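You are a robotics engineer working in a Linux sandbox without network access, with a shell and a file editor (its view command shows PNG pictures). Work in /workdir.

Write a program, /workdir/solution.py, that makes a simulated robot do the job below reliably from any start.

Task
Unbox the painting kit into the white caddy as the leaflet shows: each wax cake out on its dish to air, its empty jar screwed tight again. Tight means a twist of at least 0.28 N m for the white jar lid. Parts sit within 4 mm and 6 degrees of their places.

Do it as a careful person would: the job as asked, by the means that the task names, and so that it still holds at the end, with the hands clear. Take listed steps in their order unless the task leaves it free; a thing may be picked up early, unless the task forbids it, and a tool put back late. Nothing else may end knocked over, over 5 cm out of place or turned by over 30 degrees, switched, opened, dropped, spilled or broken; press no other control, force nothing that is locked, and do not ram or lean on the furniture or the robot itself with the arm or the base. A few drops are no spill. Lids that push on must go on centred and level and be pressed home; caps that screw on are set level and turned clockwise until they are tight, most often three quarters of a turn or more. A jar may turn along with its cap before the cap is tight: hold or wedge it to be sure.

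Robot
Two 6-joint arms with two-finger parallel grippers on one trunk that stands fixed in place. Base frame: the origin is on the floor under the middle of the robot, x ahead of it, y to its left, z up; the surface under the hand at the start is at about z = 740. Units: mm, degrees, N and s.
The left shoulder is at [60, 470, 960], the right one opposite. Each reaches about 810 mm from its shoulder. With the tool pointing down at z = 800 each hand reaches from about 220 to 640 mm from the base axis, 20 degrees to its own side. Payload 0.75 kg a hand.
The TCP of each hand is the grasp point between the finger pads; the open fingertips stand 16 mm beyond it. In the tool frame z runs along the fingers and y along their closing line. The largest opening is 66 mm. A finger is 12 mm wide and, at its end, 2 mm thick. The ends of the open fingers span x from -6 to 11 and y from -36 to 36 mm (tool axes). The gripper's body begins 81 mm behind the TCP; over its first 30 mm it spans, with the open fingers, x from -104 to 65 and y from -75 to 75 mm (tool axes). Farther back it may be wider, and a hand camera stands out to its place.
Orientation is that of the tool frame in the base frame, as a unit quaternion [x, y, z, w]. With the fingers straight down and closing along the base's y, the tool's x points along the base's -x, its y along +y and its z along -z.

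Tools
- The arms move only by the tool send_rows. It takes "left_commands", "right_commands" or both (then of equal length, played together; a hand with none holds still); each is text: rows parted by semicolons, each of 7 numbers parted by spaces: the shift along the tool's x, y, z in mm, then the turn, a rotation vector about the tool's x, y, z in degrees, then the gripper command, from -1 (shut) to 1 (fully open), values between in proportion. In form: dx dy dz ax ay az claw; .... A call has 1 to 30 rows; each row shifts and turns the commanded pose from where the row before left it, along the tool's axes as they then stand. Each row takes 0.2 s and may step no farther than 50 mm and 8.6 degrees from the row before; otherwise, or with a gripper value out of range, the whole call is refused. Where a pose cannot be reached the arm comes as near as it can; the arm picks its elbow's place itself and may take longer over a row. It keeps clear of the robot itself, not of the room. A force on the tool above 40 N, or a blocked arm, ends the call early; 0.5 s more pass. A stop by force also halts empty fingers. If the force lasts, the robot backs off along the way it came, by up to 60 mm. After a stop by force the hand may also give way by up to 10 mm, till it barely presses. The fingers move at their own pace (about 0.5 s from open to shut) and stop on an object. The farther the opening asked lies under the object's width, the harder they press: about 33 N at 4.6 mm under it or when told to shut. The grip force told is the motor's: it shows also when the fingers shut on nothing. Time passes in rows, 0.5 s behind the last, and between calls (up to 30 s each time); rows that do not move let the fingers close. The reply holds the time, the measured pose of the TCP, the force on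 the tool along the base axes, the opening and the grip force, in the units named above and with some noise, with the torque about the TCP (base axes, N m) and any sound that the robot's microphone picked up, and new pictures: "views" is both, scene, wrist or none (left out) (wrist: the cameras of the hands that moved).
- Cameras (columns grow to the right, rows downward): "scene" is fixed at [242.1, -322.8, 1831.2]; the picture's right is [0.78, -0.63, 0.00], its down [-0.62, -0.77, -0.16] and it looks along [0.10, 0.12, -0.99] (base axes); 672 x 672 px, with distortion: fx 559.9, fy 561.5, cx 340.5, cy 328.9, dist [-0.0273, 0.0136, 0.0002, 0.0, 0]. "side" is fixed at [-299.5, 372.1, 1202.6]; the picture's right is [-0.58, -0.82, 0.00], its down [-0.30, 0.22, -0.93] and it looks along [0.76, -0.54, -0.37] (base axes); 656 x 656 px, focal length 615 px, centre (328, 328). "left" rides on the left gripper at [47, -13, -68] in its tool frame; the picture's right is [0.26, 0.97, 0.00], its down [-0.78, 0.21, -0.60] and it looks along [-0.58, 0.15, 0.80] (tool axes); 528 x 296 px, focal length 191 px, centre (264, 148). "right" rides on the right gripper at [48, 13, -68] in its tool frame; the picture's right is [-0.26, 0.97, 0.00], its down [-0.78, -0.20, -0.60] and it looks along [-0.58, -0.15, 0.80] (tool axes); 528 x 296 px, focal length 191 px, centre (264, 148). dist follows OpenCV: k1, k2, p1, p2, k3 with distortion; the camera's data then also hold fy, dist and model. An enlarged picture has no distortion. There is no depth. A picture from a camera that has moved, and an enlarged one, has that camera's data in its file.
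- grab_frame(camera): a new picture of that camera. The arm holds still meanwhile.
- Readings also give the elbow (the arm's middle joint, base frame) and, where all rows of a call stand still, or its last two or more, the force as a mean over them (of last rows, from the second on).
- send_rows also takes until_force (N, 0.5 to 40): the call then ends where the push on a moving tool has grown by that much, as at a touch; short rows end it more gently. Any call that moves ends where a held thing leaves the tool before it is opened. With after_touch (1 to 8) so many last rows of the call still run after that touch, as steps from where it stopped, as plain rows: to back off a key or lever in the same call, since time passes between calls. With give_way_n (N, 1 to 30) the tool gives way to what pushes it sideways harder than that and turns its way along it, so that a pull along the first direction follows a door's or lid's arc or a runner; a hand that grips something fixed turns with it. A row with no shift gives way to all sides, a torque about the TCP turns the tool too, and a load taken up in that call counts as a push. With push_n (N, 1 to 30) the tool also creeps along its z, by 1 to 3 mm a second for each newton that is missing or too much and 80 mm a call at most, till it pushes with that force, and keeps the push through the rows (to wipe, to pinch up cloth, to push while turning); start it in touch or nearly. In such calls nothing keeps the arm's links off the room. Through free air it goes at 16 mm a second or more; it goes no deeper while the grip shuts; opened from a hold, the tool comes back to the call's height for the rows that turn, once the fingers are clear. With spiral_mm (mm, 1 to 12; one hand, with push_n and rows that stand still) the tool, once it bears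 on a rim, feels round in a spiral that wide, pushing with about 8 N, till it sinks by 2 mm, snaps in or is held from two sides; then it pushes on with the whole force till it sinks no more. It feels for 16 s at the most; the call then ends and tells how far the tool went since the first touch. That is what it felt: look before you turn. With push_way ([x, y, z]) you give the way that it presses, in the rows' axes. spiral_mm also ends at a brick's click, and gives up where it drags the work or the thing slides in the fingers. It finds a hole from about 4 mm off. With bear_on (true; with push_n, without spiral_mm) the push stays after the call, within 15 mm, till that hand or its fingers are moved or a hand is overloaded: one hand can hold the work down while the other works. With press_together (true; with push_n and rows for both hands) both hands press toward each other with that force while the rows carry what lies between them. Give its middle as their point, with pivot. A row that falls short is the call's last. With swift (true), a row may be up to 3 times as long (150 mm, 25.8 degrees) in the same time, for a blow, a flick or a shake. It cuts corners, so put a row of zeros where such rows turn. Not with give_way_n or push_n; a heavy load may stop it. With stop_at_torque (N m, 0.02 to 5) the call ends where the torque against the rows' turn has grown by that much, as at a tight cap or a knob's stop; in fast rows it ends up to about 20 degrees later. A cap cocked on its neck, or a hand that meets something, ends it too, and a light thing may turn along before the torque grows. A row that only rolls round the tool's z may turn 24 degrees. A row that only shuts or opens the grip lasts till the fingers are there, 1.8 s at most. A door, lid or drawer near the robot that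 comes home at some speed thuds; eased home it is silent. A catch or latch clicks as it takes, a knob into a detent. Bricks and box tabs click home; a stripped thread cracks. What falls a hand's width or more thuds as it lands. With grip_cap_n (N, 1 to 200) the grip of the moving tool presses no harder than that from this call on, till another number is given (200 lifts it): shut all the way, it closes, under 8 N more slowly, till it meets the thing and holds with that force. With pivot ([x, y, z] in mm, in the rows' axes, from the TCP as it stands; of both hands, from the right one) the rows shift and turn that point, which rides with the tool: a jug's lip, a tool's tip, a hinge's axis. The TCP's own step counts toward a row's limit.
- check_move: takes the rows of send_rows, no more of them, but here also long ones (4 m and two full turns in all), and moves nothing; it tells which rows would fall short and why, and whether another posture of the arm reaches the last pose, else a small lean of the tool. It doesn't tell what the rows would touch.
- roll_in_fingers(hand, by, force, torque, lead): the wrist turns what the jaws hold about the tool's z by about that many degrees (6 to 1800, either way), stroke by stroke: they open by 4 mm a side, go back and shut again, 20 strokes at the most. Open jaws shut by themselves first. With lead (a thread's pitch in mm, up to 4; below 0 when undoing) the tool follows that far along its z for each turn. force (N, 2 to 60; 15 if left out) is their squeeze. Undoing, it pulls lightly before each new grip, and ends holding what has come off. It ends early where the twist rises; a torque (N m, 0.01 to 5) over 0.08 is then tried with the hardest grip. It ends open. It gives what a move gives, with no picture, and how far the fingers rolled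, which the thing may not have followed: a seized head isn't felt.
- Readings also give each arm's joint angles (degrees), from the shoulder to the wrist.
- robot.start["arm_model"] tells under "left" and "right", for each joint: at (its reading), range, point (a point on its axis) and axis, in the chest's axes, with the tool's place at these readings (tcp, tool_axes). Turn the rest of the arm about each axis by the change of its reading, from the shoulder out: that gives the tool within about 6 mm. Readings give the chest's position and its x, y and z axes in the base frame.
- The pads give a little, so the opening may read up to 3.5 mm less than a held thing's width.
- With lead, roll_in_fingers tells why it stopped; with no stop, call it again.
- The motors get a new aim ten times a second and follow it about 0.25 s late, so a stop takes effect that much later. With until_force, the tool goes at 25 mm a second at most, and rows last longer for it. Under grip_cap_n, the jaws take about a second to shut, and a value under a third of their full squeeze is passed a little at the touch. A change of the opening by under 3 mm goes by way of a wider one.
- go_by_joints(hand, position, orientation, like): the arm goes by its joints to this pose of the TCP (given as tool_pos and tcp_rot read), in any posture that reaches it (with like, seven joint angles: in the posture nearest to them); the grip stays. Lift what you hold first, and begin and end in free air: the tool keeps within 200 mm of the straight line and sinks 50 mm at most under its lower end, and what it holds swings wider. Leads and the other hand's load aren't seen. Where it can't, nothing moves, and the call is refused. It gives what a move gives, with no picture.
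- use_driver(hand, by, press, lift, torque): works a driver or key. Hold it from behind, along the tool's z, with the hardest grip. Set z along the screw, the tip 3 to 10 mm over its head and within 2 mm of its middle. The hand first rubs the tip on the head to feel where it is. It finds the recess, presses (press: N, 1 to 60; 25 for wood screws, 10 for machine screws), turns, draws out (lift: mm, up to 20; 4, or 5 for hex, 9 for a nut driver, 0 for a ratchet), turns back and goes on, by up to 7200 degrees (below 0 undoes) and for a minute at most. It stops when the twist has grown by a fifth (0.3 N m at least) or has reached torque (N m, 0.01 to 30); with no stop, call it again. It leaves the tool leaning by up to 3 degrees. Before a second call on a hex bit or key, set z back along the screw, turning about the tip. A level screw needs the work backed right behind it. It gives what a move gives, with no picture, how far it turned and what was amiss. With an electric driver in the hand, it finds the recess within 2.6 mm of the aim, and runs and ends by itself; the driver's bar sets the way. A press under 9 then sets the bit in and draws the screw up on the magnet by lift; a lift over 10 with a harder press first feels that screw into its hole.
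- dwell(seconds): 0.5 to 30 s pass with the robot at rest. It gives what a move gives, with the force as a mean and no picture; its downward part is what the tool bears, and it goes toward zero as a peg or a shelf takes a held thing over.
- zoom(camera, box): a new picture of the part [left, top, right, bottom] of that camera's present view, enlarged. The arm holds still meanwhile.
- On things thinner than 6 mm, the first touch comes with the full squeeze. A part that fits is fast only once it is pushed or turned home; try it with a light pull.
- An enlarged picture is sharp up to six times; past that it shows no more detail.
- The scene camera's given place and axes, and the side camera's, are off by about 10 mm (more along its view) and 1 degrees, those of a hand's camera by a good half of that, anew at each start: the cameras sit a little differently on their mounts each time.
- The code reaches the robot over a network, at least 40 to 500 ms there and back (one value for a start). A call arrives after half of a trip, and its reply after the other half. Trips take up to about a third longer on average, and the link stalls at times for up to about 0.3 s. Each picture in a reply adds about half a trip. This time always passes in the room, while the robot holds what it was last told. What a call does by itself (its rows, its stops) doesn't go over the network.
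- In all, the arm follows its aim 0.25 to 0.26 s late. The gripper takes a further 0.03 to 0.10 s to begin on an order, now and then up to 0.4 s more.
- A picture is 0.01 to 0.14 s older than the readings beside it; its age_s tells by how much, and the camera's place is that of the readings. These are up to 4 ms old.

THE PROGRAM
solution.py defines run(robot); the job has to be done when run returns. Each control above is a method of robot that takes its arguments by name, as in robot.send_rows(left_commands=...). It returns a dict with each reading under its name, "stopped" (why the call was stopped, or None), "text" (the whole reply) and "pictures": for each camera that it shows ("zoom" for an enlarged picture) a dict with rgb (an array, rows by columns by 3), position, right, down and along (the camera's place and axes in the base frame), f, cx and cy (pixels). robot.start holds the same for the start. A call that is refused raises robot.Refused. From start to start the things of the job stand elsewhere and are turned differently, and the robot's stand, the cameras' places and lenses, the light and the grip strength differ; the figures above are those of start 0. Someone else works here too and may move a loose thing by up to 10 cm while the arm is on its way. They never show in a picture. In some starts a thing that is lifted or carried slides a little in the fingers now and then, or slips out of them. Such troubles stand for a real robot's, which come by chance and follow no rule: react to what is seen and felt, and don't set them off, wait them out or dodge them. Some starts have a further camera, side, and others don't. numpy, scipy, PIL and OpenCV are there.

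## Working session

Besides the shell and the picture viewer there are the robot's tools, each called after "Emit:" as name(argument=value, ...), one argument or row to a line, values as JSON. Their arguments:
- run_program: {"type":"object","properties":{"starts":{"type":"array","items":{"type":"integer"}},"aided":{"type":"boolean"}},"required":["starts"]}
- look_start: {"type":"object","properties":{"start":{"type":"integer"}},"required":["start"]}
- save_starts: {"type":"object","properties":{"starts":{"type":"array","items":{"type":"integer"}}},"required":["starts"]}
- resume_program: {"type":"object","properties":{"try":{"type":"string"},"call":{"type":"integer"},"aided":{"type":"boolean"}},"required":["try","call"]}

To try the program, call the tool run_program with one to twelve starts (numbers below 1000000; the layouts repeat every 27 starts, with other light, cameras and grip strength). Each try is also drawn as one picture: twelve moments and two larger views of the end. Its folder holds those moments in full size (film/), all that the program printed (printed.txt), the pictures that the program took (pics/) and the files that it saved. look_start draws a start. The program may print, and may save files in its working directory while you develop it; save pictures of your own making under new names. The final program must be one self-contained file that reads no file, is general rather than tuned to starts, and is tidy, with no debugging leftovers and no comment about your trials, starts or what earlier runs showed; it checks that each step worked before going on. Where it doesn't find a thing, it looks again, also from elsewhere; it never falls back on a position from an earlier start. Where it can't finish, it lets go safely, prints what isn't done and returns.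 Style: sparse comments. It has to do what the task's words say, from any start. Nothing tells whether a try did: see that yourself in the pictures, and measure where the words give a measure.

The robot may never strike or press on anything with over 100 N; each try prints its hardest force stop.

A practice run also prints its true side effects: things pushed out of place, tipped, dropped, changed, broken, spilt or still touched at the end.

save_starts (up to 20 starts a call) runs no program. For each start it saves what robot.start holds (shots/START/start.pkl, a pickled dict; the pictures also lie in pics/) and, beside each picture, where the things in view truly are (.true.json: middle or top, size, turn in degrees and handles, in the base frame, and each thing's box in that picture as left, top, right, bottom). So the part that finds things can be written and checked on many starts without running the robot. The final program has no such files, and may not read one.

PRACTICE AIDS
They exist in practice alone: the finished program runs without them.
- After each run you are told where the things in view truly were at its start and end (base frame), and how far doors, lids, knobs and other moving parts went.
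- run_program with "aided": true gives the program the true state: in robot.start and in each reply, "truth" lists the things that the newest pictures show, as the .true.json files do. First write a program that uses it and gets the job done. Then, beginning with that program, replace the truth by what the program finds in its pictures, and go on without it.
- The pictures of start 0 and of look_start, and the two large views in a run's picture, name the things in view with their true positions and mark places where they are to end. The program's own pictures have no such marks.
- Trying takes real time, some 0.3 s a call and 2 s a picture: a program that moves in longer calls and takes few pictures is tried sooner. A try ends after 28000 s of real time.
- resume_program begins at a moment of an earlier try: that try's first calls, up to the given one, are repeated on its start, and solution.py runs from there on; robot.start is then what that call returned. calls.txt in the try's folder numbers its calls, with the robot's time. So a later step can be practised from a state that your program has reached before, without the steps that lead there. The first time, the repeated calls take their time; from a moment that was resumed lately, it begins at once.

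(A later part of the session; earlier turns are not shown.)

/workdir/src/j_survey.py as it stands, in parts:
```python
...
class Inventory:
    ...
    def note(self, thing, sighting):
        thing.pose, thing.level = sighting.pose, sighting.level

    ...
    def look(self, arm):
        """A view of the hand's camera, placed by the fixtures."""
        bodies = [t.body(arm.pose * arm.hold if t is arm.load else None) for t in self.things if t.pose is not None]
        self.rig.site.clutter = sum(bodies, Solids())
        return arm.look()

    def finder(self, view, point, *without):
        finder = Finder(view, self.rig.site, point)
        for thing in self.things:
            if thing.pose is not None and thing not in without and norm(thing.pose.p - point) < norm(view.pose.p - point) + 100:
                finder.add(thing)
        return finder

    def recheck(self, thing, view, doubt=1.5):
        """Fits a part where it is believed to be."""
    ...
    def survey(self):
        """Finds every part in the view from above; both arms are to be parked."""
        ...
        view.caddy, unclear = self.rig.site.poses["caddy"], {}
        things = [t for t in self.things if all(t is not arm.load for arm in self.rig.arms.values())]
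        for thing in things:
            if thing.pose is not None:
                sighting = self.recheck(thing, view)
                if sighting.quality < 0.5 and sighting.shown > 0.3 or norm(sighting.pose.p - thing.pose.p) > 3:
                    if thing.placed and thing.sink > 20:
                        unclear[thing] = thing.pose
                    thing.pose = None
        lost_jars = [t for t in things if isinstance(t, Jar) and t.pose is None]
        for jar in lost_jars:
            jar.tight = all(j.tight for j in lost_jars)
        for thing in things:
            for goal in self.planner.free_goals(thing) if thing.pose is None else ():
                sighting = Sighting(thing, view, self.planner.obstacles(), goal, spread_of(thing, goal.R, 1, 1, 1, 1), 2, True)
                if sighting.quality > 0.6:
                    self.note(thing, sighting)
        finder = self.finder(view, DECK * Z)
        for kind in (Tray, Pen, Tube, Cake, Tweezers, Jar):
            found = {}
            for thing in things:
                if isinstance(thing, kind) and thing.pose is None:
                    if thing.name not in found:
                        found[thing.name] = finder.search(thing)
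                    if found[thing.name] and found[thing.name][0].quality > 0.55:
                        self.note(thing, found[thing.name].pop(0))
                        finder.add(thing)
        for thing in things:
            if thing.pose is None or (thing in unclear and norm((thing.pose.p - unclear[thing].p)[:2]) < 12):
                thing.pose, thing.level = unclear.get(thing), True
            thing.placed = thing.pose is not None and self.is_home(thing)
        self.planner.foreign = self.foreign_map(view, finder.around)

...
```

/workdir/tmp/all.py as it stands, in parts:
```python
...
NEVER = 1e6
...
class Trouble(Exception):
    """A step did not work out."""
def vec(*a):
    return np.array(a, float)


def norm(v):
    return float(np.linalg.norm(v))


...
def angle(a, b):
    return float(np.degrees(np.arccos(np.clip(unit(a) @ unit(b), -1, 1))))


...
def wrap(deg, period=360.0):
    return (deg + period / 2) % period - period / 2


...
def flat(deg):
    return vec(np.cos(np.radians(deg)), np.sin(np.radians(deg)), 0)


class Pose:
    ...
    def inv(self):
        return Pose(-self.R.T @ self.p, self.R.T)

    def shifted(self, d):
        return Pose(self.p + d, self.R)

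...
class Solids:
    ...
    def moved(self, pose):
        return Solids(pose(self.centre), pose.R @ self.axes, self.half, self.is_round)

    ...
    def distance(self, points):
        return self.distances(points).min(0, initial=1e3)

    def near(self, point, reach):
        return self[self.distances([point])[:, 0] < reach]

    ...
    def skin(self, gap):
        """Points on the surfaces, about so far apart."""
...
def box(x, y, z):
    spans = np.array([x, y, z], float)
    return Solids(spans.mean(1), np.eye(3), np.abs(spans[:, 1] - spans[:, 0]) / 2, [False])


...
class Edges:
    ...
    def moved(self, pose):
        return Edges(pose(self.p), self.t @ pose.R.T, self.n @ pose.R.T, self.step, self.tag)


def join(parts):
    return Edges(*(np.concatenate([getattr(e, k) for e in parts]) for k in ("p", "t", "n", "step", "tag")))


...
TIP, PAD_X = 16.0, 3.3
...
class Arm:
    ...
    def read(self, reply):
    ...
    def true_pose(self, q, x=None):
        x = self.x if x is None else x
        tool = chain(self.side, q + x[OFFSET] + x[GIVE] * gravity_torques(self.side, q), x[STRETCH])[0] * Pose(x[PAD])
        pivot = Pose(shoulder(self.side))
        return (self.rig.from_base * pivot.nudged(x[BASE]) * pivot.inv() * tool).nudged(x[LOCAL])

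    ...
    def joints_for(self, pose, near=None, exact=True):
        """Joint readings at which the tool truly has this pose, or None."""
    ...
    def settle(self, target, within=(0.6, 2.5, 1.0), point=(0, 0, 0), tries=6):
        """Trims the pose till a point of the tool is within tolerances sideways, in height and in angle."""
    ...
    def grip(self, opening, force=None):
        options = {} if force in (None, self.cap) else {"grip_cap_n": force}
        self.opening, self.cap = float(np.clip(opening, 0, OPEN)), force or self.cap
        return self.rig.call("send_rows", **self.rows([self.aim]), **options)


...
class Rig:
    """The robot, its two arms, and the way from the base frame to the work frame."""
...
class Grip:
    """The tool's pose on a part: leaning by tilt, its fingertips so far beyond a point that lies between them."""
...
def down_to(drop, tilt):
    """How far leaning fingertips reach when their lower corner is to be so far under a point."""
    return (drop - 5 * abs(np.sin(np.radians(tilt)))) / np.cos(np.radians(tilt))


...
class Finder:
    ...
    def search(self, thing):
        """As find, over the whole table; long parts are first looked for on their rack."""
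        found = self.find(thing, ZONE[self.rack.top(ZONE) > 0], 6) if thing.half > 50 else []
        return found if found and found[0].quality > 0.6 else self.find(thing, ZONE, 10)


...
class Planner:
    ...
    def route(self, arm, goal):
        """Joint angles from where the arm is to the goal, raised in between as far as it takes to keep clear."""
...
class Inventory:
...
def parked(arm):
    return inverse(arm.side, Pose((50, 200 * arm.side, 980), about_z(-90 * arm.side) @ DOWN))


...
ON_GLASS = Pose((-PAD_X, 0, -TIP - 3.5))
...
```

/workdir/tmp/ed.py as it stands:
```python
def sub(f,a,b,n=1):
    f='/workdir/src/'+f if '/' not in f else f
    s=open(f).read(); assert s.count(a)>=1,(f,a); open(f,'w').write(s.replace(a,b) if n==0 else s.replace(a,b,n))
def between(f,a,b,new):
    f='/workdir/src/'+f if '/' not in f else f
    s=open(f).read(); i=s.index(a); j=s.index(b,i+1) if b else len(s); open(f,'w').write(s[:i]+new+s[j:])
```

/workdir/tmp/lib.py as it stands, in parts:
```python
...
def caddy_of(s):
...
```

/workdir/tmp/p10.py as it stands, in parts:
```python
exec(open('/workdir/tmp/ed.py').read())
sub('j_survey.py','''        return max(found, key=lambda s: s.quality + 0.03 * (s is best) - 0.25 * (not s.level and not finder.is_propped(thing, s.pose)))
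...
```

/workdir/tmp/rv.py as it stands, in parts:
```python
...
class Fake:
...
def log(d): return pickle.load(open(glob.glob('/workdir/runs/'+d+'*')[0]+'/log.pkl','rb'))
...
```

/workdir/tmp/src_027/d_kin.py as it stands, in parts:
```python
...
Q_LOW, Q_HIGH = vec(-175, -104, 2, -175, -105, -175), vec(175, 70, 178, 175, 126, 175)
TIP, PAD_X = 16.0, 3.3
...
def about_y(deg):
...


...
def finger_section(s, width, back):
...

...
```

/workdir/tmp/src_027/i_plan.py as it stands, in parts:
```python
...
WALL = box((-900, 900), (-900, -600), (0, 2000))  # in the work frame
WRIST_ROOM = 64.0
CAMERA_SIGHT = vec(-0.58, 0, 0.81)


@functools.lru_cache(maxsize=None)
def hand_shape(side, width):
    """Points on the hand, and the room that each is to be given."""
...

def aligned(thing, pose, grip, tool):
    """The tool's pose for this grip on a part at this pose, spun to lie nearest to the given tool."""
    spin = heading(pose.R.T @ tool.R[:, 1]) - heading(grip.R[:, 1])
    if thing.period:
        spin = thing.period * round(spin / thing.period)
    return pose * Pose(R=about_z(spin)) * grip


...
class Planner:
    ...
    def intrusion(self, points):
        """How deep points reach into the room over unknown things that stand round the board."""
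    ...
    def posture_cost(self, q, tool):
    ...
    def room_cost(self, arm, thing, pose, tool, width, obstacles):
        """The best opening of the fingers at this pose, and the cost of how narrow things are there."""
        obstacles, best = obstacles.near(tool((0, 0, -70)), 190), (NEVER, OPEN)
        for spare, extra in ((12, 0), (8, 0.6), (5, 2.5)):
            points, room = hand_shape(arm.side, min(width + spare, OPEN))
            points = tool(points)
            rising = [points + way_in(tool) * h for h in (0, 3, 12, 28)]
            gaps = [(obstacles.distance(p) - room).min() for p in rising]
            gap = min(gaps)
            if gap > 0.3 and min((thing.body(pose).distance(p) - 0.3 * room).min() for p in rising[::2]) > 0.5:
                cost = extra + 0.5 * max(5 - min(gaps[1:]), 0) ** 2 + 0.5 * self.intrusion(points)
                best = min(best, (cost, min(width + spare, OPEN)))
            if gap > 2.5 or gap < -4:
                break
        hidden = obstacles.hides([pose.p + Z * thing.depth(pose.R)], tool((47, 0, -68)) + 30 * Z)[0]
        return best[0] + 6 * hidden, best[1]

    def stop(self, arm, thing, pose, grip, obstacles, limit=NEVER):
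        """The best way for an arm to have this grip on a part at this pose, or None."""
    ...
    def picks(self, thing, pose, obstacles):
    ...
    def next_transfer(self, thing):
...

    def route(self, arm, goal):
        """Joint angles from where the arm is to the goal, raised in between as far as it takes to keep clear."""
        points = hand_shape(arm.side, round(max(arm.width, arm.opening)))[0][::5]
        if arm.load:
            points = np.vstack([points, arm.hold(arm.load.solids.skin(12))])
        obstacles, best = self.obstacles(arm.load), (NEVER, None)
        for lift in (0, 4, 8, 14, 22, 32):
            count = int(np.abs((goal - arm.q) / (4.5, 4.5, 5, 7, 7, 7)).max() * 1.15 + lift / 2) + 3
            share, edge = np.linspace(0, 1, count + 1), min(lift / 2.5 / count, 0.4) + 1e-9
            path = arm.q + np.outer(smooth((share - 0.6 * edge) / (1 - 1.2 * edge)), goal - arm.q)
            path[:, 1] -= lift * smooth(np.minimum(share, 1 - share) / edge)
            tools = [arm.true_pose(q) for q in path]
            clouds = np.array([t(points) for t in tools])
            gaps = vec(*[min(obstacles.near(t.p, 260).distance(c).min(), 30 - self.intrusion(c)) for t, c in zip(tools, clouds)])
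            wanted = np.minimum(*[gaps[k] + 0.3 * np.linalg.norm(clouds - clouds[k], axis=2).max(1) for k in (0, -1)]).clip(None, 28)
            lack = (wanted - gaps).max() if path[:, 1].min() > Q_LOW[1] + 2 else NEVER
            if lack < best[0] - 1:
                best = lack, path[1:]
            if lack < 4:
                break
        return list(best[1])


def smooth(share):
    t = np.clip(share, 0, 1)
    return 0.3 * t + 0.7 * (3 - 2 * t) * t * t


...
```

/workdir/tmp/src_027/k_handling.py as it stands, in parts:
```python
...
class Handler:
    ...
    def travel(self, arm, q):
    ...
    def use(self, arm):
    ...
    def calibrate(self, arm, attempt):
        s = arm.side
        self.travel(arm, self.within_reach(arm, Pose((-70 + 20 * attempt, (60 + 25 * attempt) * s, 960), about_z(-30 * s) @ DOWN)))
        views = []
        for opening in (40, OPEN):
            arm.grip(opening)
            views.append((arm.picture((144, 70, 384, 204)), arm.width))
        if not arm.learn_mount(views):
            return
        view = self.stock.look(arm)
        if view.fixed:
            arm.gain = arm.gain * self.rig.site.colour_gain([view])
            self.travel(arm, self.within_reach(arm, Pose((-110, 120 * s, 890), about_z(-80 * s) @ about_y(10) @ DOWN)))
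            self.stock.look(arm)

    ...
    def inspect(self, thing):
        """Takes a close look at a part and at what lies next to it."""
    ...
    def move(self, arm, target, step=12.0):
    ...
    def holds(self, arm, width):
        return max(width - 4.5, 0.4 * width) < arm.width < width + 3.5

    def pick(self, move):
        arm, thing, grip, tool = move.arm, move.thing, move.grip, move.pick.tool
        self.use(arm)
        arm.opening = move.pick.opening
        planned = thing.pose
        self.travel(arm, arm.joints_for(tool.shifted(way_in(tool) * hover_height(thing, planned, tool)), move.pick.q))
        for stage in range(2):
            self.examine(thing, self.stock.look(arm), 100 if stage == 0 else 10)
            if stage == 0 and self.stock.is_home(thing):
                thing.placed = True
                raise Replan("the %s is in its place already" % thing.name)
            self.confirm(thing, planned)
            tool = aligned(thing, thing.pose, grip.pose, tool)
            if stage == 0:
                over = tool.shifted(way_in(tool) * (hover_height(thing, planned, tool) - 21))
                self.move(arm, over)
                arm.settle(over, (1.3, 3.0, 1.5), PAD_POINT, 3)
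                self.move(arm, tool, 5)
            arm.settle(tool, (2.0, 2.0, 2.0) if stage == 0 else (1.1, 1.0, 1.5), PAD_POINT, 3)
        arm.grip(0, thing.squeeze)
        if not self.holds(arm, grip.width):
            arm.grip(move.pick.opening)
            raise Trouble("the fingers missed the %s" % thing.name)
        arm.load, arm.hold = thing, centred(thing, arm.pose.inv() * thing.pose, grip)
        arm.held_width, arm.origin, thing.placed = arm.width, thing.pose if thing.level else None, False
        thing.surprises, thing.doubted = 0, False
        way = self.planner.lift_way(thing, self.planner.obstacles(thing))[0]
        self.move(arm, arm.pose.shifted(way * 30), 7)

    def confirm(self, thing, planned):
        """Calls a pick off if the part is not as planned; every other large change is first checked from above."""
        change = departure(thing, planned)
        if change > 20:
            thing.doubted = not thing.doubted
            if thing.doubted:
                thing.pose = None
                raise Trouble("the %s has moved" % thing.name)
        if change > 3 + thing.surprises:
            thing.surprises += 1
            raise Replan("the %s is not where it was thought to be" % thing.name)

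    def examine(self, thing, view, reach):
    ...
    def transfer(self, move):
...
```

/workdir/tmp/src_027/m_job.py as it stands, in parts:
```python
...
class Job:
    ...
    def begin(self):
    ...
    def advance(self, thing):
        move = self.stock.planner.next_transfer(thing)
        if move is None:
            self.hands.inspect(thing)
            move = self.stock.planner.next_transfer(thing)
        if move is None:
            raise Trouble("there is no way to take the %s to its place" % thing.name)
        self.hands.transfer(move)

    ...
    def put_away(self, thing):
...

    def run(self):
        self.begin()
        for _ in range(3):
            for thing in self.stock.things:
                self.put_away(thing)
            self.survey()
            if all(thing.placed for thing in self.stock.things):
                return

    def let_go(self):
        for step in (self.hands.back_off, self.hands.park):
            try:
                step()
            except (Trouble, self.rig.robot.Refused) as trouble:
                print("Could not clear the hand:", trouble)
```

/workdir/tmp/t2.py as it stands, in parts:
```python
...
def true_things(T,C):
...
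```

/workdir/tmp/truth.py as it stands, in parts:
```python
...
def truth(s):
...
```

View /workdir/tmp/m.png

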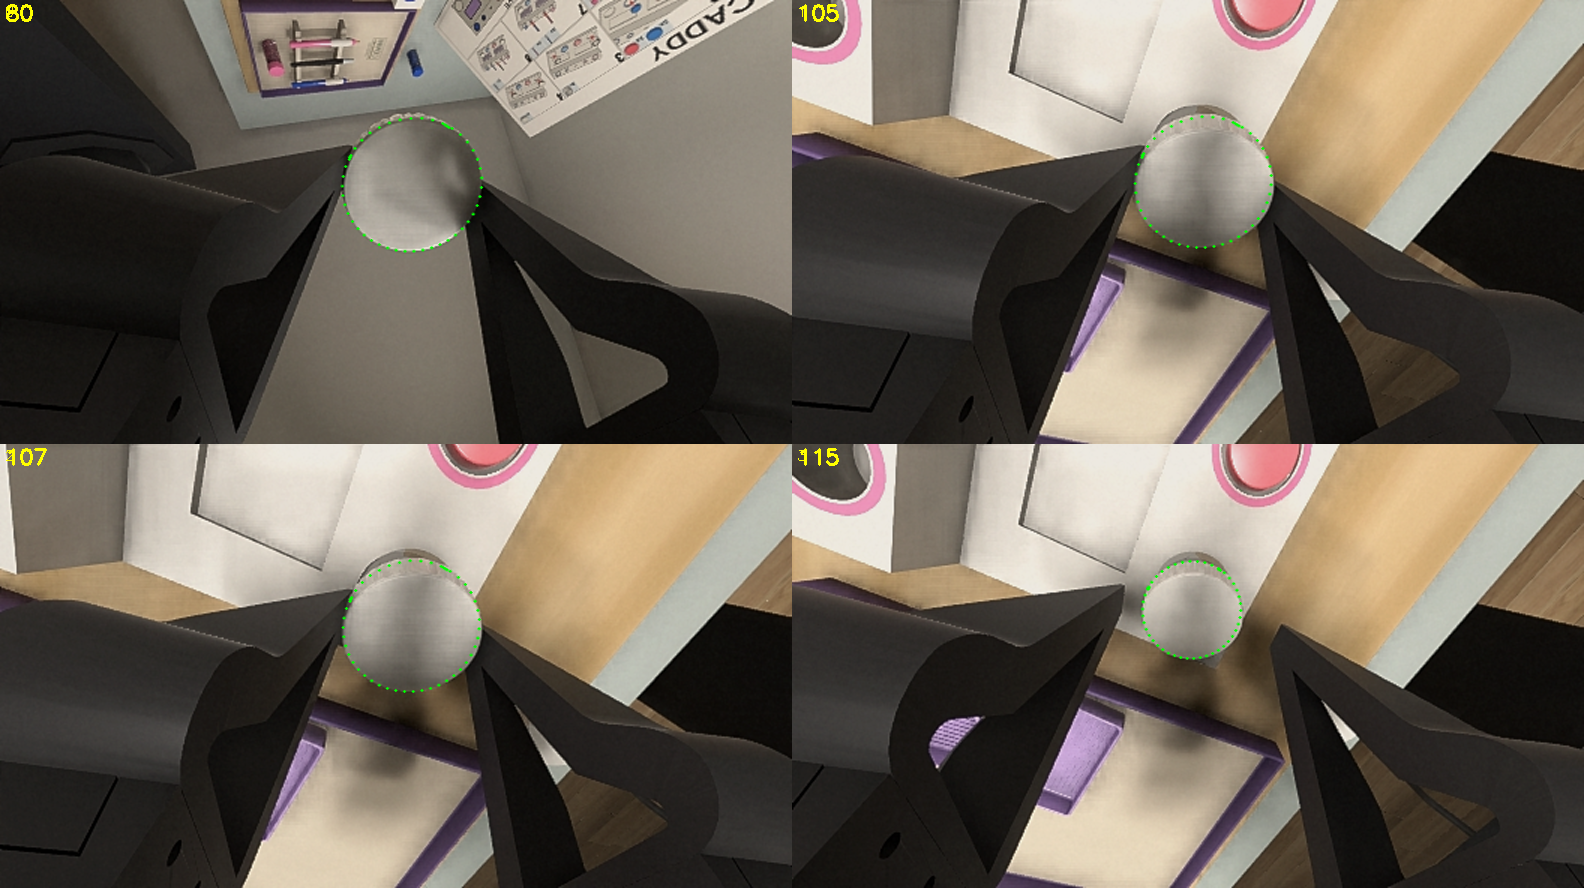

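```bash
cd /workdir; python3 - <<'E'
import pickle,numpy as np
np.set_printoptions(suppress=True,precision=1,linewidth=200)
L=pickle.load(open('/workdir/runs/027_start33/log.pkl','rb'))
for n in range(98,104):
    e=L[n-1]; print(n,e['c'],e['r'].get('stopped'),'L',e['q']['left'],e['pose']['left'][0],'R',e['q']['right'],e['pose']['right'][0],e['r'].get('left_ft_force'),e['r'].get('right_ft_force'))
print(L[99]['k'])
E
```

```text
98 send_rows None L [ 50.2  -3.2  96.5   7.1  34.5 -51.8] [-145.7  137.6 1125.4] R [ 43.   47.2  63.7 -59.5 -87.   39. ] [-131.5  108.8 1108. ] [-0.9, -0.2, 0.0] [-0.2, -0.1, 1.2]
99 send_rows None L [ 50.2  -3.2  96.5   7.   34.5 -51.8] [-145.7  137.6 1125.2] R [ 36.1  46.9  71.6 -62.7 -96.   35.7] [-104.8   49.1 1072. ] [-0.6, 0.1, -0.1] [0.5, 1.6, 1.8]
100 send_rows None L [ 53.7  -3.2  96.8   7.6  35.1 -52. ] [-172.8  119.9 1121.9] R [ 61.   16.1  94.8 -29.2 -10.9  17.4] [-165.4  126.  1082.4] [-9.4, -3.1, -3.4] [12.0, 7.7, 4.0]
101 go_by_joints None L [ 50.   -3.1  96.8   7.1  34.7 -52. ] [-145.2  138.9 1122. ] R [ 71.5   8.9 102.8 -22.8  10.8  14.7] [-261.6   98.9 1028.5] [-0.3, 0.0, -0.1] [1.6, 5.4, -1.1]
102 send_rows None L [ 50.1  -3.1  96.7   7.   34.7 -52. ] [-145.2  138.7 1122.4] R [ 92.4 -14.7 121.5   0.2  73.3   2.4] [-469.  -154.9  979.8] [-0.4, 1.1, -0.1] [-1.1, 2.9, 0.6]
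103 send_rows None L [ 45.8  43.8  65.7   3.8  58.3 127.5] [-64.2 107.9 843.3] R [ 92.5 -14.8 121.6   0.2  73.4   2.4] [-469.6 -156.1  979.5] [-5.2, 5.2, -1.0] [-0.3, 2.4, 0.3]
{'right_commands': '-14.1436 -5.4627 17.9214 1.0231 0.4993 -1.7917 0.6970;1.4811 -2.6732 9.2716 1.6719 1.2639 -0.3447 0.6970;1.5466 -2.6885 11.0756 2.0538 1.6048 -0.3623 0.6970;1.4312 -2.2767 12.3697 2.3827 1.9470 -0.3342 0.6970;1.1645 -1.4390 13.0737 2.6508 2.2955 -0.2603 0.6970;0.8044 -0.2081 13.1155 2.8494 2.6549 -0.1440 0.6970;0.4358 1.3556 12.4432 2.9697 3.0280 0.0075 0.6970;0.1658 3.1704 11.0389 3.0039 3.4157 0.1832 0.6970;0.1150 5.1400 8.9292 2.9465 3.8159 0.3690 0.6970;0.4055 7.1638 6.1936 2.7951 4.2236 0.5485 0.6970;1.1446 9.1453 2.9660 2.5521 4.6305 0.7040 0.6970;2.4092 11.0010 -0.5711 2.2250 5.0260 0.8188 0.6970;4.2308 12.6653 -4.1998 1.8266 5.3976 0.8783 0.6970;6.5853 14.0940 -7.6856 1.3747 5.7320 0.8720 0.6970;9.3897 15.2629 -10.8008 0.8909 6.0165 0.7949 0.6970;0.0000 0.0000 0.0000 0.0000 0.0000 0.0000 0.6970'}
```

```bash
cd /workdir
cat > tmp/t33.py <<'E'
import pickle,glob,os,numpy as np
np.set_printoptions(suppress=True,precision=0,linewidth=200)
M=[]
for d in sorted(glob.glob('/workdir/runs/02[4-9]*'))+sorted(glob.glob('/workdir/runs/03*')):
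    if not os.path.exists(d+'/log.pkl'): continue
    L=pickle.load(open(d+'/log.pkl','rb')); out=[]
    for n in range(2,len(L)):
        e,b=L[n],L[n-1]
        for a,o in (('left','right'),('right','left')):
            moving=(a+'_commands' in e['k'] and o+'_commands' not in e['k']) or e['k'].get('hand')==a
            if moving and e['pose'][o][0][2]>1030 and np.abs(e['q'][a]-b['q'][a]).max()>15:
                s=np.linalg.norm(e['pose'][o][0]-b['pose'][o][0])
                if s>1.5 and np.abs(e['q'][a][:5]-b['q'][a][:5]).max()>15: out.append(f'{n+1}:{s:.0f}')
        if e['c']=='grab_frame' and 'cam' not in e and e['k']['camera']!='scene' and e['pose']['left'][0][2]>1000:
            M.append((d[-11:],e['k']['camera'],e['q'],e['pose']))
    print(d[-11:],*out)
pickle.dump(M,open('/workdir/tmp/meets.pkl','wb')); print(len(M))
E
python3 tmp/t33.py
```

```text
024_start29
024_start31
024_start39
024_start45
025_start29
025_start34
025_start35
025_start36
025_start37
025_start43
026_start29
026_start34 84:2
026_start35 87:2
026_start42
026_start43 127:2
026_start44
027_start28
027_start33 83:9 100:33 101:34
027_start40 90:4 104:3 133:9 134:13 148:21 149:21
027_start41 90:4
027_start46
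027_start47
027_start48 75:2 134:2
027_start50 84:8 98:3 130:2
027_start51 136:2 153:2
42
```

```bash
cd /workdir; sed -n 1,30p src/d_kin.py; python3 - <<'E'
exec(open('/workdir/tmp/ed.py').read())
f='src/i_plan.py'
between(f,'@functools.lru_cache(maxsize=None)\ndef hand_shape','def aligned','''def hand_body(side):
    body = box((-33, 25), (-75, 75), (-110, -81)) + box((42, 68), (-13 * side - 12, -13 * side + 12), (-96, -68))
    return body + box((-35, 35), (-40, 40), (-200, -110)) + box((-23, 23), (-21, 21), (-16, 16)).moved(Pose((-83.5, 0, -130), about_y(-25)))


@functools.lru_cache(maxsize=None)
def hand_shape(side, width):
    """Points on the hand, and the room that each is to be given."""
    points = []
    for s in (1, -1):
        for back in (0, 2.5, 5, 8, 11, 15, 19, 24, 29, 35, 42, 50, 58, 66):
            near_in, near_out, far_in, far_out = finger_section(s, width, back)
            points += [np.linspace(near_in, far_in, 4), np.linspace(near_out, far_out, 5)]
    points = np.vstack(points + [hand_body(side).skin(14)])
    return points, np.clip(0.1 * (4 - points[:, 2]), 0, 7)


def hand_solids(arm):
    """An arm's hand and what it holds, as something to keep away from."""
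    solids = hand_body(arm.side) + box((-20, 22), (-56, 56), (-81, -20)) + box((-12, 14), (-38, 38), (-20, TIP))
    return (solids + arm.load.body(arm.hold) if arm.load else solids).moved(arm.pose)


''')
between(f,'    def route(self, arm, goal):','def smooth','''    def route(self, arm, goal):
        """Joint angles from where the arm is to the goal, raised and drawn in on the way as far as it takes to keep clear."""
        points = hand_shape(arm.side, round(max(arm.width, arm.opening)))[0][::5]
        if arm.load:
            points = np.vstack([points, arm.hold(arm.load.solids.skin(12))])
        obstacles, best = self.obstacles(arm.load), (NEVER, None)
        other = next(hand_solids(other) for other in self.rig.arms.values() if other is not arm)
        for lift, fold in DETOURS:
            swerve = max(lift, fold)
            count = int(np.abs((goal - arm.q) / (4.5, 4.5, 5, 7, 7, 7)).max() * 1.15 + swerve / 2) + 3
            share, edge = np.linspace(0, 1, count + 1), min(swerve / 2.5 / count, 0.4) + 1e-9
            path = arm.q + np.outer(smooth((share - 0.6 * edge) / (1 - 1.2 * edge)), goal - arm.q)
            path[:, 1:3] += np.outer(smooth(np.minimum(share, 1 - share) / edge), (-lift, fold))
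            tools = [arm.true_pose(q) for q in path]
            clouds = np.array([t(points) for t in tools])
            gaps = vec(*[min(obstacles.near(t.p, 260).distance(c).min(), 30 - self.intrusion(c), other.distance(c).min() - 15)
                         for t, c in zip(tools, clouds)])
            wanted = np.minimum(*[gaps[k] + 0.3 * np.linalg.norm(clouds - clouds[k], axis=2).max(1) for k in (0, -1)]).clip(None, 28)
            lack = (wanted - gaps).max() if path[:, 1].min() > Q_LOW[1] + 2 and (not fold or path[:, 2].max() < Q_HIGH[2] - 2) else NEVER
            if lack < best[0] - 1:
                best = lack, path[1:]
            if lack < 4:
                break
        return list(best[1])


''')
sub(f,"CAMERA_SIGHT = vec(-0.58, 0, 0.81)\n","CAMERA_SIGHT = vec(-0.58, 0, 0.81)\nDETOURS = (0, 0), (4, 0), (8, 0), (14, 0), (22, 0), (32, 0), (8, 14), (15, 28), (24, 42)\n")
E
cat > tmp/t34.py <<'E'
exec(open('/workdir/tmp/rv.py').read().split("if __name__")[0])
rig=Rig(Fake()); inv=Inventory(rig); P=inv.planner; P.foreign=np.full((200,300),-99.)
for d,t,q,pose in pickle.load(open('tmp/meets.pkl','rb')):
    rig.from_base=Pose(-caddy_of(int(d[-2:]))); T=rig.arms[t]; H=next(a for a in rig.arms.values() if a is not T)
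    H.q=q[H.name]; T.q=q[t]; H.load=inv.things[2]; H.hold=H.pose.inv()*T.pose*Pose(Z*30)*ON_GLASS.inv(); T.load=None; T.width=T.opening=56
    back=T.joints_for(T.pose*Pose(-Z*50),T.q); out=[]; pts=hand_shape(T.side,56)[0]; S=hand_solids(H)
    for a,b in ((parked(T),back),(back,parked(T))):
        T.q=a; p=P.route(T,b); line=np.linspace(a,b,40)
        gap=lambda p:min(S.distance(T.true_pose(x)(pts)).min() for x in p)
        out.append(f'straight {gap(line):.0f} routed {gap(p):.0f} n{len(p)} minz {min(T.true_pose(x)(pts)[:,2].min() for x in p):.0f}')
    print(d,t[0],back.round(),*out,sep=' | ')
E
python3 tmp/t34.py
```

```text
# ---------------------------------------------------------------- kinematics and the hand's shape

UPPER, ELBOW_BEND, FORE, HAND = 305.94, 11.25, 300.0, 200.0
Q_LOW, Q_HIGH = vec(-175, -104, 2, -175, -105, -175), vec(175, 70, 178, 175, 126, 175)
TIP, PAD_X = 16.0, 3.3
MASSES = (0.8, 0.7, 0.7)


def about_y(deg):
    c, s = np.cos(np.radians(deg)), np.sin(np.radians(deg))
    return np.array([[c, 0, s], [0, 1, 0], [-s, 0, c]])


def about_z(deg):
    c, s = np.cos(np.radians(deg)), np.sin(np.radians(deg))
    return np.array([[c, -s, 0], [s, c, 0], [0, 0, 1]])


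def shoulder(side):
    return vec(60, 470 * side, 960)


def chain(side, q, stretch=(0.0, 0.0)):
    """Tool pose, elbow, wrist and the joints' axes at the six joint angles q."""
    waist = about_z(-side * q[0])
    elbow = shoulder(side) + waist @ about_y(q[1] + ELBOW_BEND)[:, 2] * (UPPER + stretch[0])
    fore = waist @ about_y(q[1] + q[2])
    wrist = elbow + fore[:, 2] * (FORE + stretch[1])
024_start29 | r | [ 43.  45. 104. -42. -96.  25.] | straight 16 routed 55 n37 minz 841 | straight 16 routed 55 n37 minz 853
024_start29 | r | [ 43.  44. 105. -42. -96.  28.] | straight 19 routed 53 n37 minz 843 | straight 19 routed 53 n37 minz 856
024_start31 | r | [ 45.  43. 108. -42. -95. -13.] | straight 7 routed 50 n46 minz 828 | straight 7 routed 50 n46 minz 835
024_start39 | r | [ 47.  45. 104. -13. -89. -35.] | straight 40 routed 40 n29 minz 823 | straight 40 routed 40 n29 minz 827
024_start39 | r | [ 46.  46. 103. -14. -88. -44.] | straight 40 routed 40 n29 minz 824 | straight 40 routed 40 n29 minz 828
025_start29 | r | [ 43.  46. 103. -42. -96.  32.] | straight 17 routed 47 n37 minz 833 | straight 17 routed 47 n37 minz 846
025_start29 | r | [ 42.  44. 104. -43. -95.  29.] | straight 17 routed 51 n37 minz 842 | straight 17 routed 51 n37 minz 855
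025_start34 | r | [ 38.  48.  95. -41. -96.  30.] | straight 13 routed 51 n37 minz 842 | straight 13 routed 51 n37 minz 856
025_start34 | r | [ 53.  44. 111.  -7. -96. -42.] | straight 40 routed 40 n30 minz 820 | straight 40 routed 40 n30 minz 823
025_start36 | r | [ 44.  46. 103. -37. -96.   8.] | straight 15 routed 52 n37 minz 830 | straight 15 routed 52 n37 minz 841
025_start36 | r | [ 60.  43. 114.  -0. -97. -32.] | straight 43 routed 44 n30 minz 820 | straight 43 routed 44 n30 minz 824
025_start37 | r | [ 53.  42. 112. -34. -97. -19.] | straight 20 routed 48 n37 minz 828 | straight 20 routed 48 n37 minz 839
026_start29 | r | [ 51.  23. 120. -36. -88.   2.] | straight 45 routed 45 n29 minz 932 | straight 45 routed 45 n29 minz 935
026_start29 | r | [ 52.  24. 121. -34. -89.  13.] | straight 49 routed 49 n29 minz 932 | straight 49 routed 49 n29 minz 935
026_start34 | r | [ 46.  27. 113. -35. -90.  15.] | straight 43 routed 43 n29 minz 932 | straight 43 routed 43 n29 minz 935
026_start34 | r | [ 64.  23. 123.   2. -87. -49.] | straight 56 routed 56 n29 minz 918 | straight 56 routed 56 n29 minz 920
026_start35 | r | [ 52.  24. 121. -34. -91.  10.] | straight 48 routed 48 n29 minz 926 | straight 48 routed 48 n29 minz 929
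026_start35 | r | [ 52.  24. 122. -34. -91. -23.] | straight 39 routed 39 n29 minz 918 | straight 39 routed 39 n29 minz 920
026_start42 | r | [ 52.  28. 117. -34. -94.   4.] | straight 44 routed 44 n30 minz 916 | straight 44 routed 44 n30 minz 919
026_start42 | r | [ 72.  22. 126.   6. -88. -67.] | straight 55 routed 55 n29 minz 917 | straight 55 routed 55 n29 minz 919
026_start43 | r | [ 49.  22. 124. -36. -90.   3.] | straight 45 routed 45 n29 minz 929 | straight 45 routed 45 n29 minz 931
026_start43 | r | [ 50.  22. 124. -36. -92. -23.] | straight 38 routed 38 n30 minz 917 | straight 38 routed 38 n30 minz 920
026_start44 | r | [ 51.  24. 121. -34. -91.  -1.] | straight 45 routed 45 n30 minz 924 | straight 45 routed 45 n30 minz 927
026_start44 | r | [ 59.  24. 121.  -6. -85. -59.] | straight 54 routed 54 n29 minz 918 | straight 54 routed 54 n29 minz 921
027_start28 | r | [ 43.  36.  95. -56. -96.  17.] | straight 20 routed 54 n41 minz 925 | straight 20 routed 54 n41 minz 935
027_start28 | r | [ 43.  31. 107. -37. -86. -27.] | straight 28 routed 42 n36 minz 917 | straight 28 routed 42 n36 minz 928
027_start33 | r | [ 35.  46.  71. -64. -96.  30.] | straight -12 routed 47 n41 minz 939 | straight -12 routed 47 n41 minz 950
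027_start33 | l | [ 42.  34. 103. -45. -87. -13.] | straight 19 routed 54 n36 minz 912 | straight 19 routed 54 n36 minz 924
027_start40 | l | [ 38.  42.  83. -60. -96.   6.] | straight -5 routed 43 n41 minz 925 | straight -5 routed 43 n41 minz 936
027_start40 | r | [ 39.  45.  84. -67. -95.   2.] | straight -9 routed 47 n41 minz 896 | straight -9 routed 47 n41 minz 908
027_start41 | r | [ 50.  22. 123. -29. -89.  14.] | straight 50 routed 50 n29 minz 940 | straight 50 routed 50 n29 minz 942
027_start41 | r | [ 49.  22. 122. -31. -89.   1.] | straight 46 routed 46 n29 minz 933 | straight 46 routed 46 n29 minz 935
027_start46 | l | [ 43.  36.  95. -60. -97.  15.] | straight 17 routed 53 n41 minz 926 | straight 17 routed 53 n41 minz 936
027_start46 | r | [ 50.  22. 122. -31. -91.   9.] | straight 48 routed 48 n29 minz 933 | straight 48 routed 48 n29 minz 936
027_start47 | l | [ 52.  25. 119. -37. -89.   5.] | straight 45 routed 45 n29 minz 923 | straight 45 routed 45 n29 minz 926
027_start47 | l | [ 52.  25. 120. -36. -88. -30.] | straight 37 routed 37 n29 minz 916 | straight 37 routed 37 n29 minz 919
027_start48 | r | [ 51.  23. 120. -28. -89.  14.] | straight 51 routed 51 n29 minz 939 | straight 51 routed 51 n29 minz 941
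027_start48 | r | [ 43.  30. 108. -35. -87. -23.] | straight 31 routed 44 n36 minz 924 | straight 31 routed 44 n36 minz 936
027_start50 | r | [ 37.  40.  85. -59. -95.   6.] | straight -2 routed 43 n37 minz 935 | straight -2 routed 43 n37 minz 948
027_start50 | r | [ 38.  35.  99. -42. -85. -30.] | straight 16 routed 41 n36 minz 922 | straight 16 routed 41 n36 minz 934
027_start51 | r | [ 38.  42.  83. -55. -96.  10.] | straight -1 routed 46 n37 minz 921 | straight -1 routed 46 n37 minz 934
027_start51 | l | [ 37.  34. 100. -42. -88. -41.] | straight 14 routed 45 n36 minz 923 | straight 14 routed 45 n36 minz 936
```

```bash
cd /workdir; cat runs/02[5-7]*/out.txt | awk '/^TRANSFER/{n=$7" "$8" "$9; sub(/ (left|right).*/,"",n); first=1} /^  grip .*\(0, /{ if(first){print n, $5; first=0}}' | sed 's/pink //; s/blue //' | sort | awk '{w=$NF; $NF=""; a[$0]=a[$0]" "w} END{for(k in a) print k":"a[k]}' | python3 -c "
import sys,collections
for l in sys.stdin:
    k,v=l.split(':'); c=collections.Counter(round(float(x)*2)/2 for x in v.split()); print(k,sorted(c.items()))"; python3 - <<'E'
import pickle,numpy as np
np.set_printoptions(suppress=True,precision=1,linewidth=200)
L=pickle.load(open('/workdir/runs/027_start41/log.pkl','rb'))
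for n in range(87,94):
    e=L[n-1]; print(n,e['c'],'L',e['q']['left'],e['pose']['left'][0],'R',e['q']['right'].round(),e['r'].get('left_ft_force'))
E
```

```text
pen  [(8.5, 28), (9.0, 14)]
wax cake  [(27.5, 10), (28.0, 33), (31.0, 2), (31.5, 1), (34.0, 1), (35.5, 1)]
tube  [(23.5, 15), (24.0, 36)]
tweezers  [(8.5, 1), (9.0, 20)]
lilac tray  [(2.0, 42), (47.0, 20), (47.5, 1)]
jar  [(36.5, 2), (41.0, 1), (41.5, 28), (42.0, 63)]
87 send_rows L [ 36.7  27.1 101.9  -5.7  60.8 -15.2] [-37.5 359.5 814.6] R [ 92. -15. 121.   0.  74.   2.] [0.4, -0.3, -3.3]
88 send_rows L [ 49.1  -7.5 100.7  36.8  49.6 -64.5] [-137.2  183.4 1115.6] R [ 92. -15. 121.   0.  74.   2.] [1.0, -1.5, -0.9]
89 grab_frame L [ 49.1  -7.5 100.7  36.8  49.6 -64.5] [-137.2  183.4 1115.6] R [ 92. -15. 121.   0.  74.   2.] None
90 send_rows L [ 49.1  -7.6 100.6  36.9  49.5 -64.5] [-137.4  183.  1120. ] R [ 76.  -1. 122. -12.  11.   7.] [1.4, -1.2, -1.1]
91 go_by_joints L [ 49.1  -7.6 100.6  36.8  49.5 -64.5] [-137.4  183.  1120.4] R [ 70.   4. 122. -15. -11.   8.] [2.8, -1.4, -1.1]
92 send_rows L [ 49.1  -7.7 100.5  36.9  49.5 -64.4] [-137.6  183.  1121.3] R [ 49.  23. 122. -29. -89.  13.] [1.7, -1.0, -0.6]
93 send_rows L [ 49.1  -7.8 100.5  36.9  49.4 -64.5] [-137.7  182.9 1121.8] R [ 53.  23. 114. -27. -80.  15.] [1.4, -1.1, -0.7]
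```

```bash
cd /workdir; python3 - <<'E'
exec(open('/workdir/tmp/ed.py').read())
f='src/i_plan.py'
sub(f,'''            if gap > 0.3 and min((thing.body(pose).distance(p) - 0.3 * room).min() for p in rising[::2]) > 0.5:
                cost''','''            closing = tool(np.vstack([hand_shape(arm.side, width + more)[0][:FINGER_POINTS] for more in range(0, spare, 4)]))
            own = min((thing.body(pose).distance(p) - 0.3 * room).min() for p in rising[::2]) if gap > 0.3 else 0
            if own > 0.5 and obstacles.distance(closing).min() > 0.3:
                cost''')
sub(f,"WRIST_ROOM = 64.0\n","WRIST_ROOM = 64.0\nFINGER_STEPS = 0, 2.5, 5, 8, 11, 15, 19, 24, 29, 35, 42, 50, 58, 66\nFINGER_POINTS = 18 * len(FINGER_STEPS)\n")
sub(f,"for back in (0, 2.5, 5, 8, 11, 15, 19, 24, 29, 35, 42, 50, 58, 66):","for back in FINGER_STEPS:")
sub(f,'''    def route(self, arm, goal):''','''    def nudge(self, cake):
        """The arm, the first pose and the stroke with which shut fingertips slide a hemmed-in cake into the open."""
        obstacles = self.obstacles(cake).near(cake.pose.p, 260)
        skin, crowd = cake.pose(cake.solids.skin(4)) + Z, obstacles + cake.body()
        ways = [a for a in range(0, 360, 15) if obstacles.distance(skin + 12 * flat(a)).min() > 0]
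        ways = [a for a in ways if any(stop.cost < 12 for _, _, stop in self.picks(cake, cake.pose.shifted(10 * flat(a)), obstacles))]
        best = NEVER, None
        for arm, bearing, gap, tilt, turn in itertools.product(self.rig.arms.values(), range(0, 360, 6), (19, 20, 21), (0, 15, -15), (90, -90)):
            way = min(ways, key=lambda a: abs(wrap(bearing + 180 - a)), default=bearing)
            off, tool = wrap(bearing + 180 - way), Pose(cake.pose.p) * Grip(gap * flat(bearing), tilt, down_to(-1, tilt), 0, turn=bearing + turn).pose
            if abs(off) < 75:
                points, room = hand_shape(arm.side, 0)
                stroke, points = flat(way + off / 3) * (gap - 6 + 11 * (off / 70) ** 2), tool(points)
                clear = min((solids.distance(points + shift) - room).min()
                            for solids, shift in ((crowd, 0), (crowd, 4 * Z), (crowd, 25 * Z), (obstacles, stroke / 2), (obstacles, stroke)))
                cost = self.posture_cost(arm.joints_for(tool, exact=False), tool) + (off / 40) ** 2 + 3 * max(3 - clear, 0) ** 2
                if clear > 0.8 and cost < best[0]:
                    best = cost, (arm, tool, stroke)
        return best[1]

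    def route(self, arm, goal):''')
f='src/k_handling.py'
sub(f,"< arm.width < width + 3.5","< arm.width < width + 1.2")
sub(f,'''            self.examine(thing, self.stock.look(arm), 100 if stage == 0 else 10)
''','''            view = self.stock.look(arm)
            if stage == 0 or self.stock.recheck(thing, view).shown > 0.3:
                self.examine(thing, view, 100 if stage == 0 else 10)
''')
sub(f,'''    def confirm(self, thing, planned):''','''    def nudge(self, cake):
        plan = self.planner.nudge(cake)
        if plan is None:
            raise Trouble("the fingers cannot get at the %s" % cake.name)
        (arm, tool, stroke), planned = plan, cake.pose
        self.use(arm)
        arm.opening = 0
        self.travel(arm, arm.joints_for(tool.shifted(30 * Z)))
        self.examine(cake, self.stock.look(arm), 100)
        self.confirm(cake, planned)
        tool = tool.shifted((cake.pose.p - planned.p) * (1, 1, 0))
        for height, within in ((9, (0.8, 2.0, 1.5)), (0, (1.5, 1.2, 2.0))):
            self.move(arm, tool.shifted(height * Z), 5)
            arm.settle(tool.shifted(height * Z), within, (PAD_X, 0, TIP), 4)
        self.move(arm, tool.shifted(stroke), 2)
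        self.move(arm, tool.shifted(0.8 * stroke + 30 * Z), 6)
        self.inspect(cake)

    def confirm(self, thing, planned):''')
f='src/m_job.py'
sub(f,'''        if move is None:
            raise Trouble("there is no way to take the %s to its place" % thing.name)
        self.hands.transfer(move)
''','''        if move is not None:
            self.hands.transfer(move)
        elif isinstance(thing, Cake):
            self.hands.nudge(thing)
        else:
            raise Trouble("there is no way to take the %s to its place" % thing.name)
''')
between(f,'    def run(self):\n        self.begin()','    def let_go','''    def run(self):
        """Goes by the leaflet's order, and checks each of its steps from above."""
        self.begin()
        things = self.stock.things
        rounds = dict.fromkeys(things, 0)
        while any(not t.placed and rounds[t] < 3 for t in things):
            thing = next(t for t in things if not t.placed and rounds[t] < 3)
            rounds[thing] += 1
            self.put_away(thing)
            if all(t.placed or rounds[t] == 3 for t in things if type(t) is type(thing)):
                self.survey()

''')
f='src/j_survey.py'
sub(f,'''                    thing.pose = None
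        lost_jars''','''                    thing.pose = None
                elif sighting.quality > 0.7 and thing.level and thing.sink < 20:
                    self.note(thing, sighting)
        lost_jars''')
sub(f,'''                        found[thing.name] = finder.search(thing)
''','''                        twins = [t.pose.p for t in things if t.name == thing.name and t.pose is not None]
                        found[thing.name] = [s for s in finder.search(thing) if all(norm(s.pose.p - p) > 12 for p in twins)]
''')
E
cat > tmp/t35.py <<'E'
# plans for all 27 layouts from the true poses
__name__='x'; exec(open('/workdir/tmp/t2.py').read()); import time
class Fake:
    def __init__(s): s.start=pickle.load(open('shots/0/start.pkl','rb'))
def tilt(T): return f"{angle(T.R[:,2],-Z)*np.sign(T.R[2,0]):.0f}"
def setup(s):
    rig=Rig(Fake()); rig.from_base=Pose(-caddy_of(s)); inv=Inventory(rig); inv.planner.foreign=np.full((200,300),-99.)
    T=true_things(truth(s),caddy_of(s))
    for th in inv.things:
        t=next((t for t in T if t.name==th.name),None)
        if t: T.remove(t); th.pose=t.pose; th.level=t.t['tilt'] in (0,90)
    return rig,inv
if sys.argv[0].endswith('t35.py'):
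  for s in map(int,sys.argv[2:]):
    rig,inv=setup(s); P=inv.planner; t0=time.time(); out=[]
    for th in inv.things[:int(sys.argv[1])]:
        for k in range(5):
            if th.pose is None or th.placed: break
            m=P.next_transfer(th)
            if m is None:
                out.append(th.name+' NONE')
                if isinstance(th,Cake):
                    t1=time.time(); n=P.nudge(th); out.append(n and f'NUDGE {n[0].name} {tilt(n[1])} from {n[1]((PAD_X,0,TIP))-th.pose.p} by {n[2]} {time.time()-t1:.0f}s' or 'no nudge')
                break
            out.append(f"{m.thing.name[0]}{m.thing.noun.split()[-1]}:{m.arm.name[0].upper()}{tilt(m.pick.tool)}/{tilt(m.drop.tool)}{'' if m.final else '>'} {m.pick.cost:.0f}+{m.drop.cost:.0f} o{m.pick.opening-m.grip.width:.0f}")
            m.thing.pose=m.goal; m.thing.placed=m.final; m.thing.level=True
    print(s,f'{time.time()-t0:.0f}s',' | '.join(out),flush=True)
E
(python3 tmp/t35.py 2 22 18 0 1 3 4 5 6 7 8 9 10 11 > tmp/o0.txt 2>&1 & python3 tmp/t35.py 2 24 12 13 14 15 16 17 19 20 21 23 25 26 > tmp/o1.txt 2>&1; wait); sort -n tmp/o0.txt tmp/o1.txt
```

```text
0 1s pcake:L34/34 0+2 o12 | bcake:R24/24 1+0 o12
1 2s pcake:L12/12 0+0 o12 | bcake:L24/24 0+1 o12
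3 1s pcake:L12/12 0+0 o12 | bcake:L24/24 0+1 o12
4 4s ltray:L13/30> 0+1 o12 | pcake:L24/24 0+1 o12 | bcake:R34/34 1+0 o12
5 1s pcake:L12/12 0+1 o12 | bcake:L34/34 0+1 o12
6 0s pcake:L24/24 0+1 o12 | bcake:L34/34 0+2 o12
7 0s pcake:L12/12 0+1 o12 | bcake:L34/34 0+1 o12
8 1s pcake:L12/12 0+0 o12 | bcake:L24/24 0+1 o12
9 2s pcake:L12/12 0+0 o12 | bcake:L-24/-24 3+3 o12
10 0s pcake:L12/12 0+0 o12 | bcake:L24/24 0+1 o12
11 1s pcake:L12/12 0+0 o12 | bcake:L24/24 0+1 o12
12 3s pcake:L34/34 0+1 o12 | bcake:L12/12> 0+0 o12 | bcake:R12/12 0+0 o12
13 2s pcake:L24/24 2+1 o12 | bcake:R34/34 1+0 o12
14 1s pcake:L24/24 0+0 o12 | bcake:R34/34 0+0 o12
15 1s pcake:L12/12 0+0 o12 | bcake:L24/24 0+1 o12
16 1s pcake:L12/12 0+0 o12 | bcake:L24/24 0+1 o12
17 1s pcake:L12/12 0+0 o12 | bcake:L24/24 0+1 o12
18 3s pcake:L24/24 1+1 o8 | bcake:R34/34 1+0 o12
19 1s pcake:L12/12 0+0 o12 | bcake:L24/24 0+1 o12
20 1s pcake:L12/12 0+0 o12 | bcake:L24/24 0+1 o12
21 3s pcake:L12/12 1+0 o12 | bcake:L24/24 0+1 o12
22 33s pcake:L24/24 0+1 o12 | blue wax cake NONE | NUDGE left -15 from [-17.61  -7.17   2.29] by [ 8.53 21.12  0.  ] 29s
23 0s pcake:L12/12 0+1 o12 | bcake:L34/34 0+1 o12
24 2s pcake:L12/12 0+1 o12 | bcake:L-24/-24 2+5 o12
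25 0s pcake:L24/24 0+1 o12 | bcake:L34/34 0+2 o12
26 1s pcake:L24/24 0+1 o12 | bcake:R34/34 0+0 o12
```

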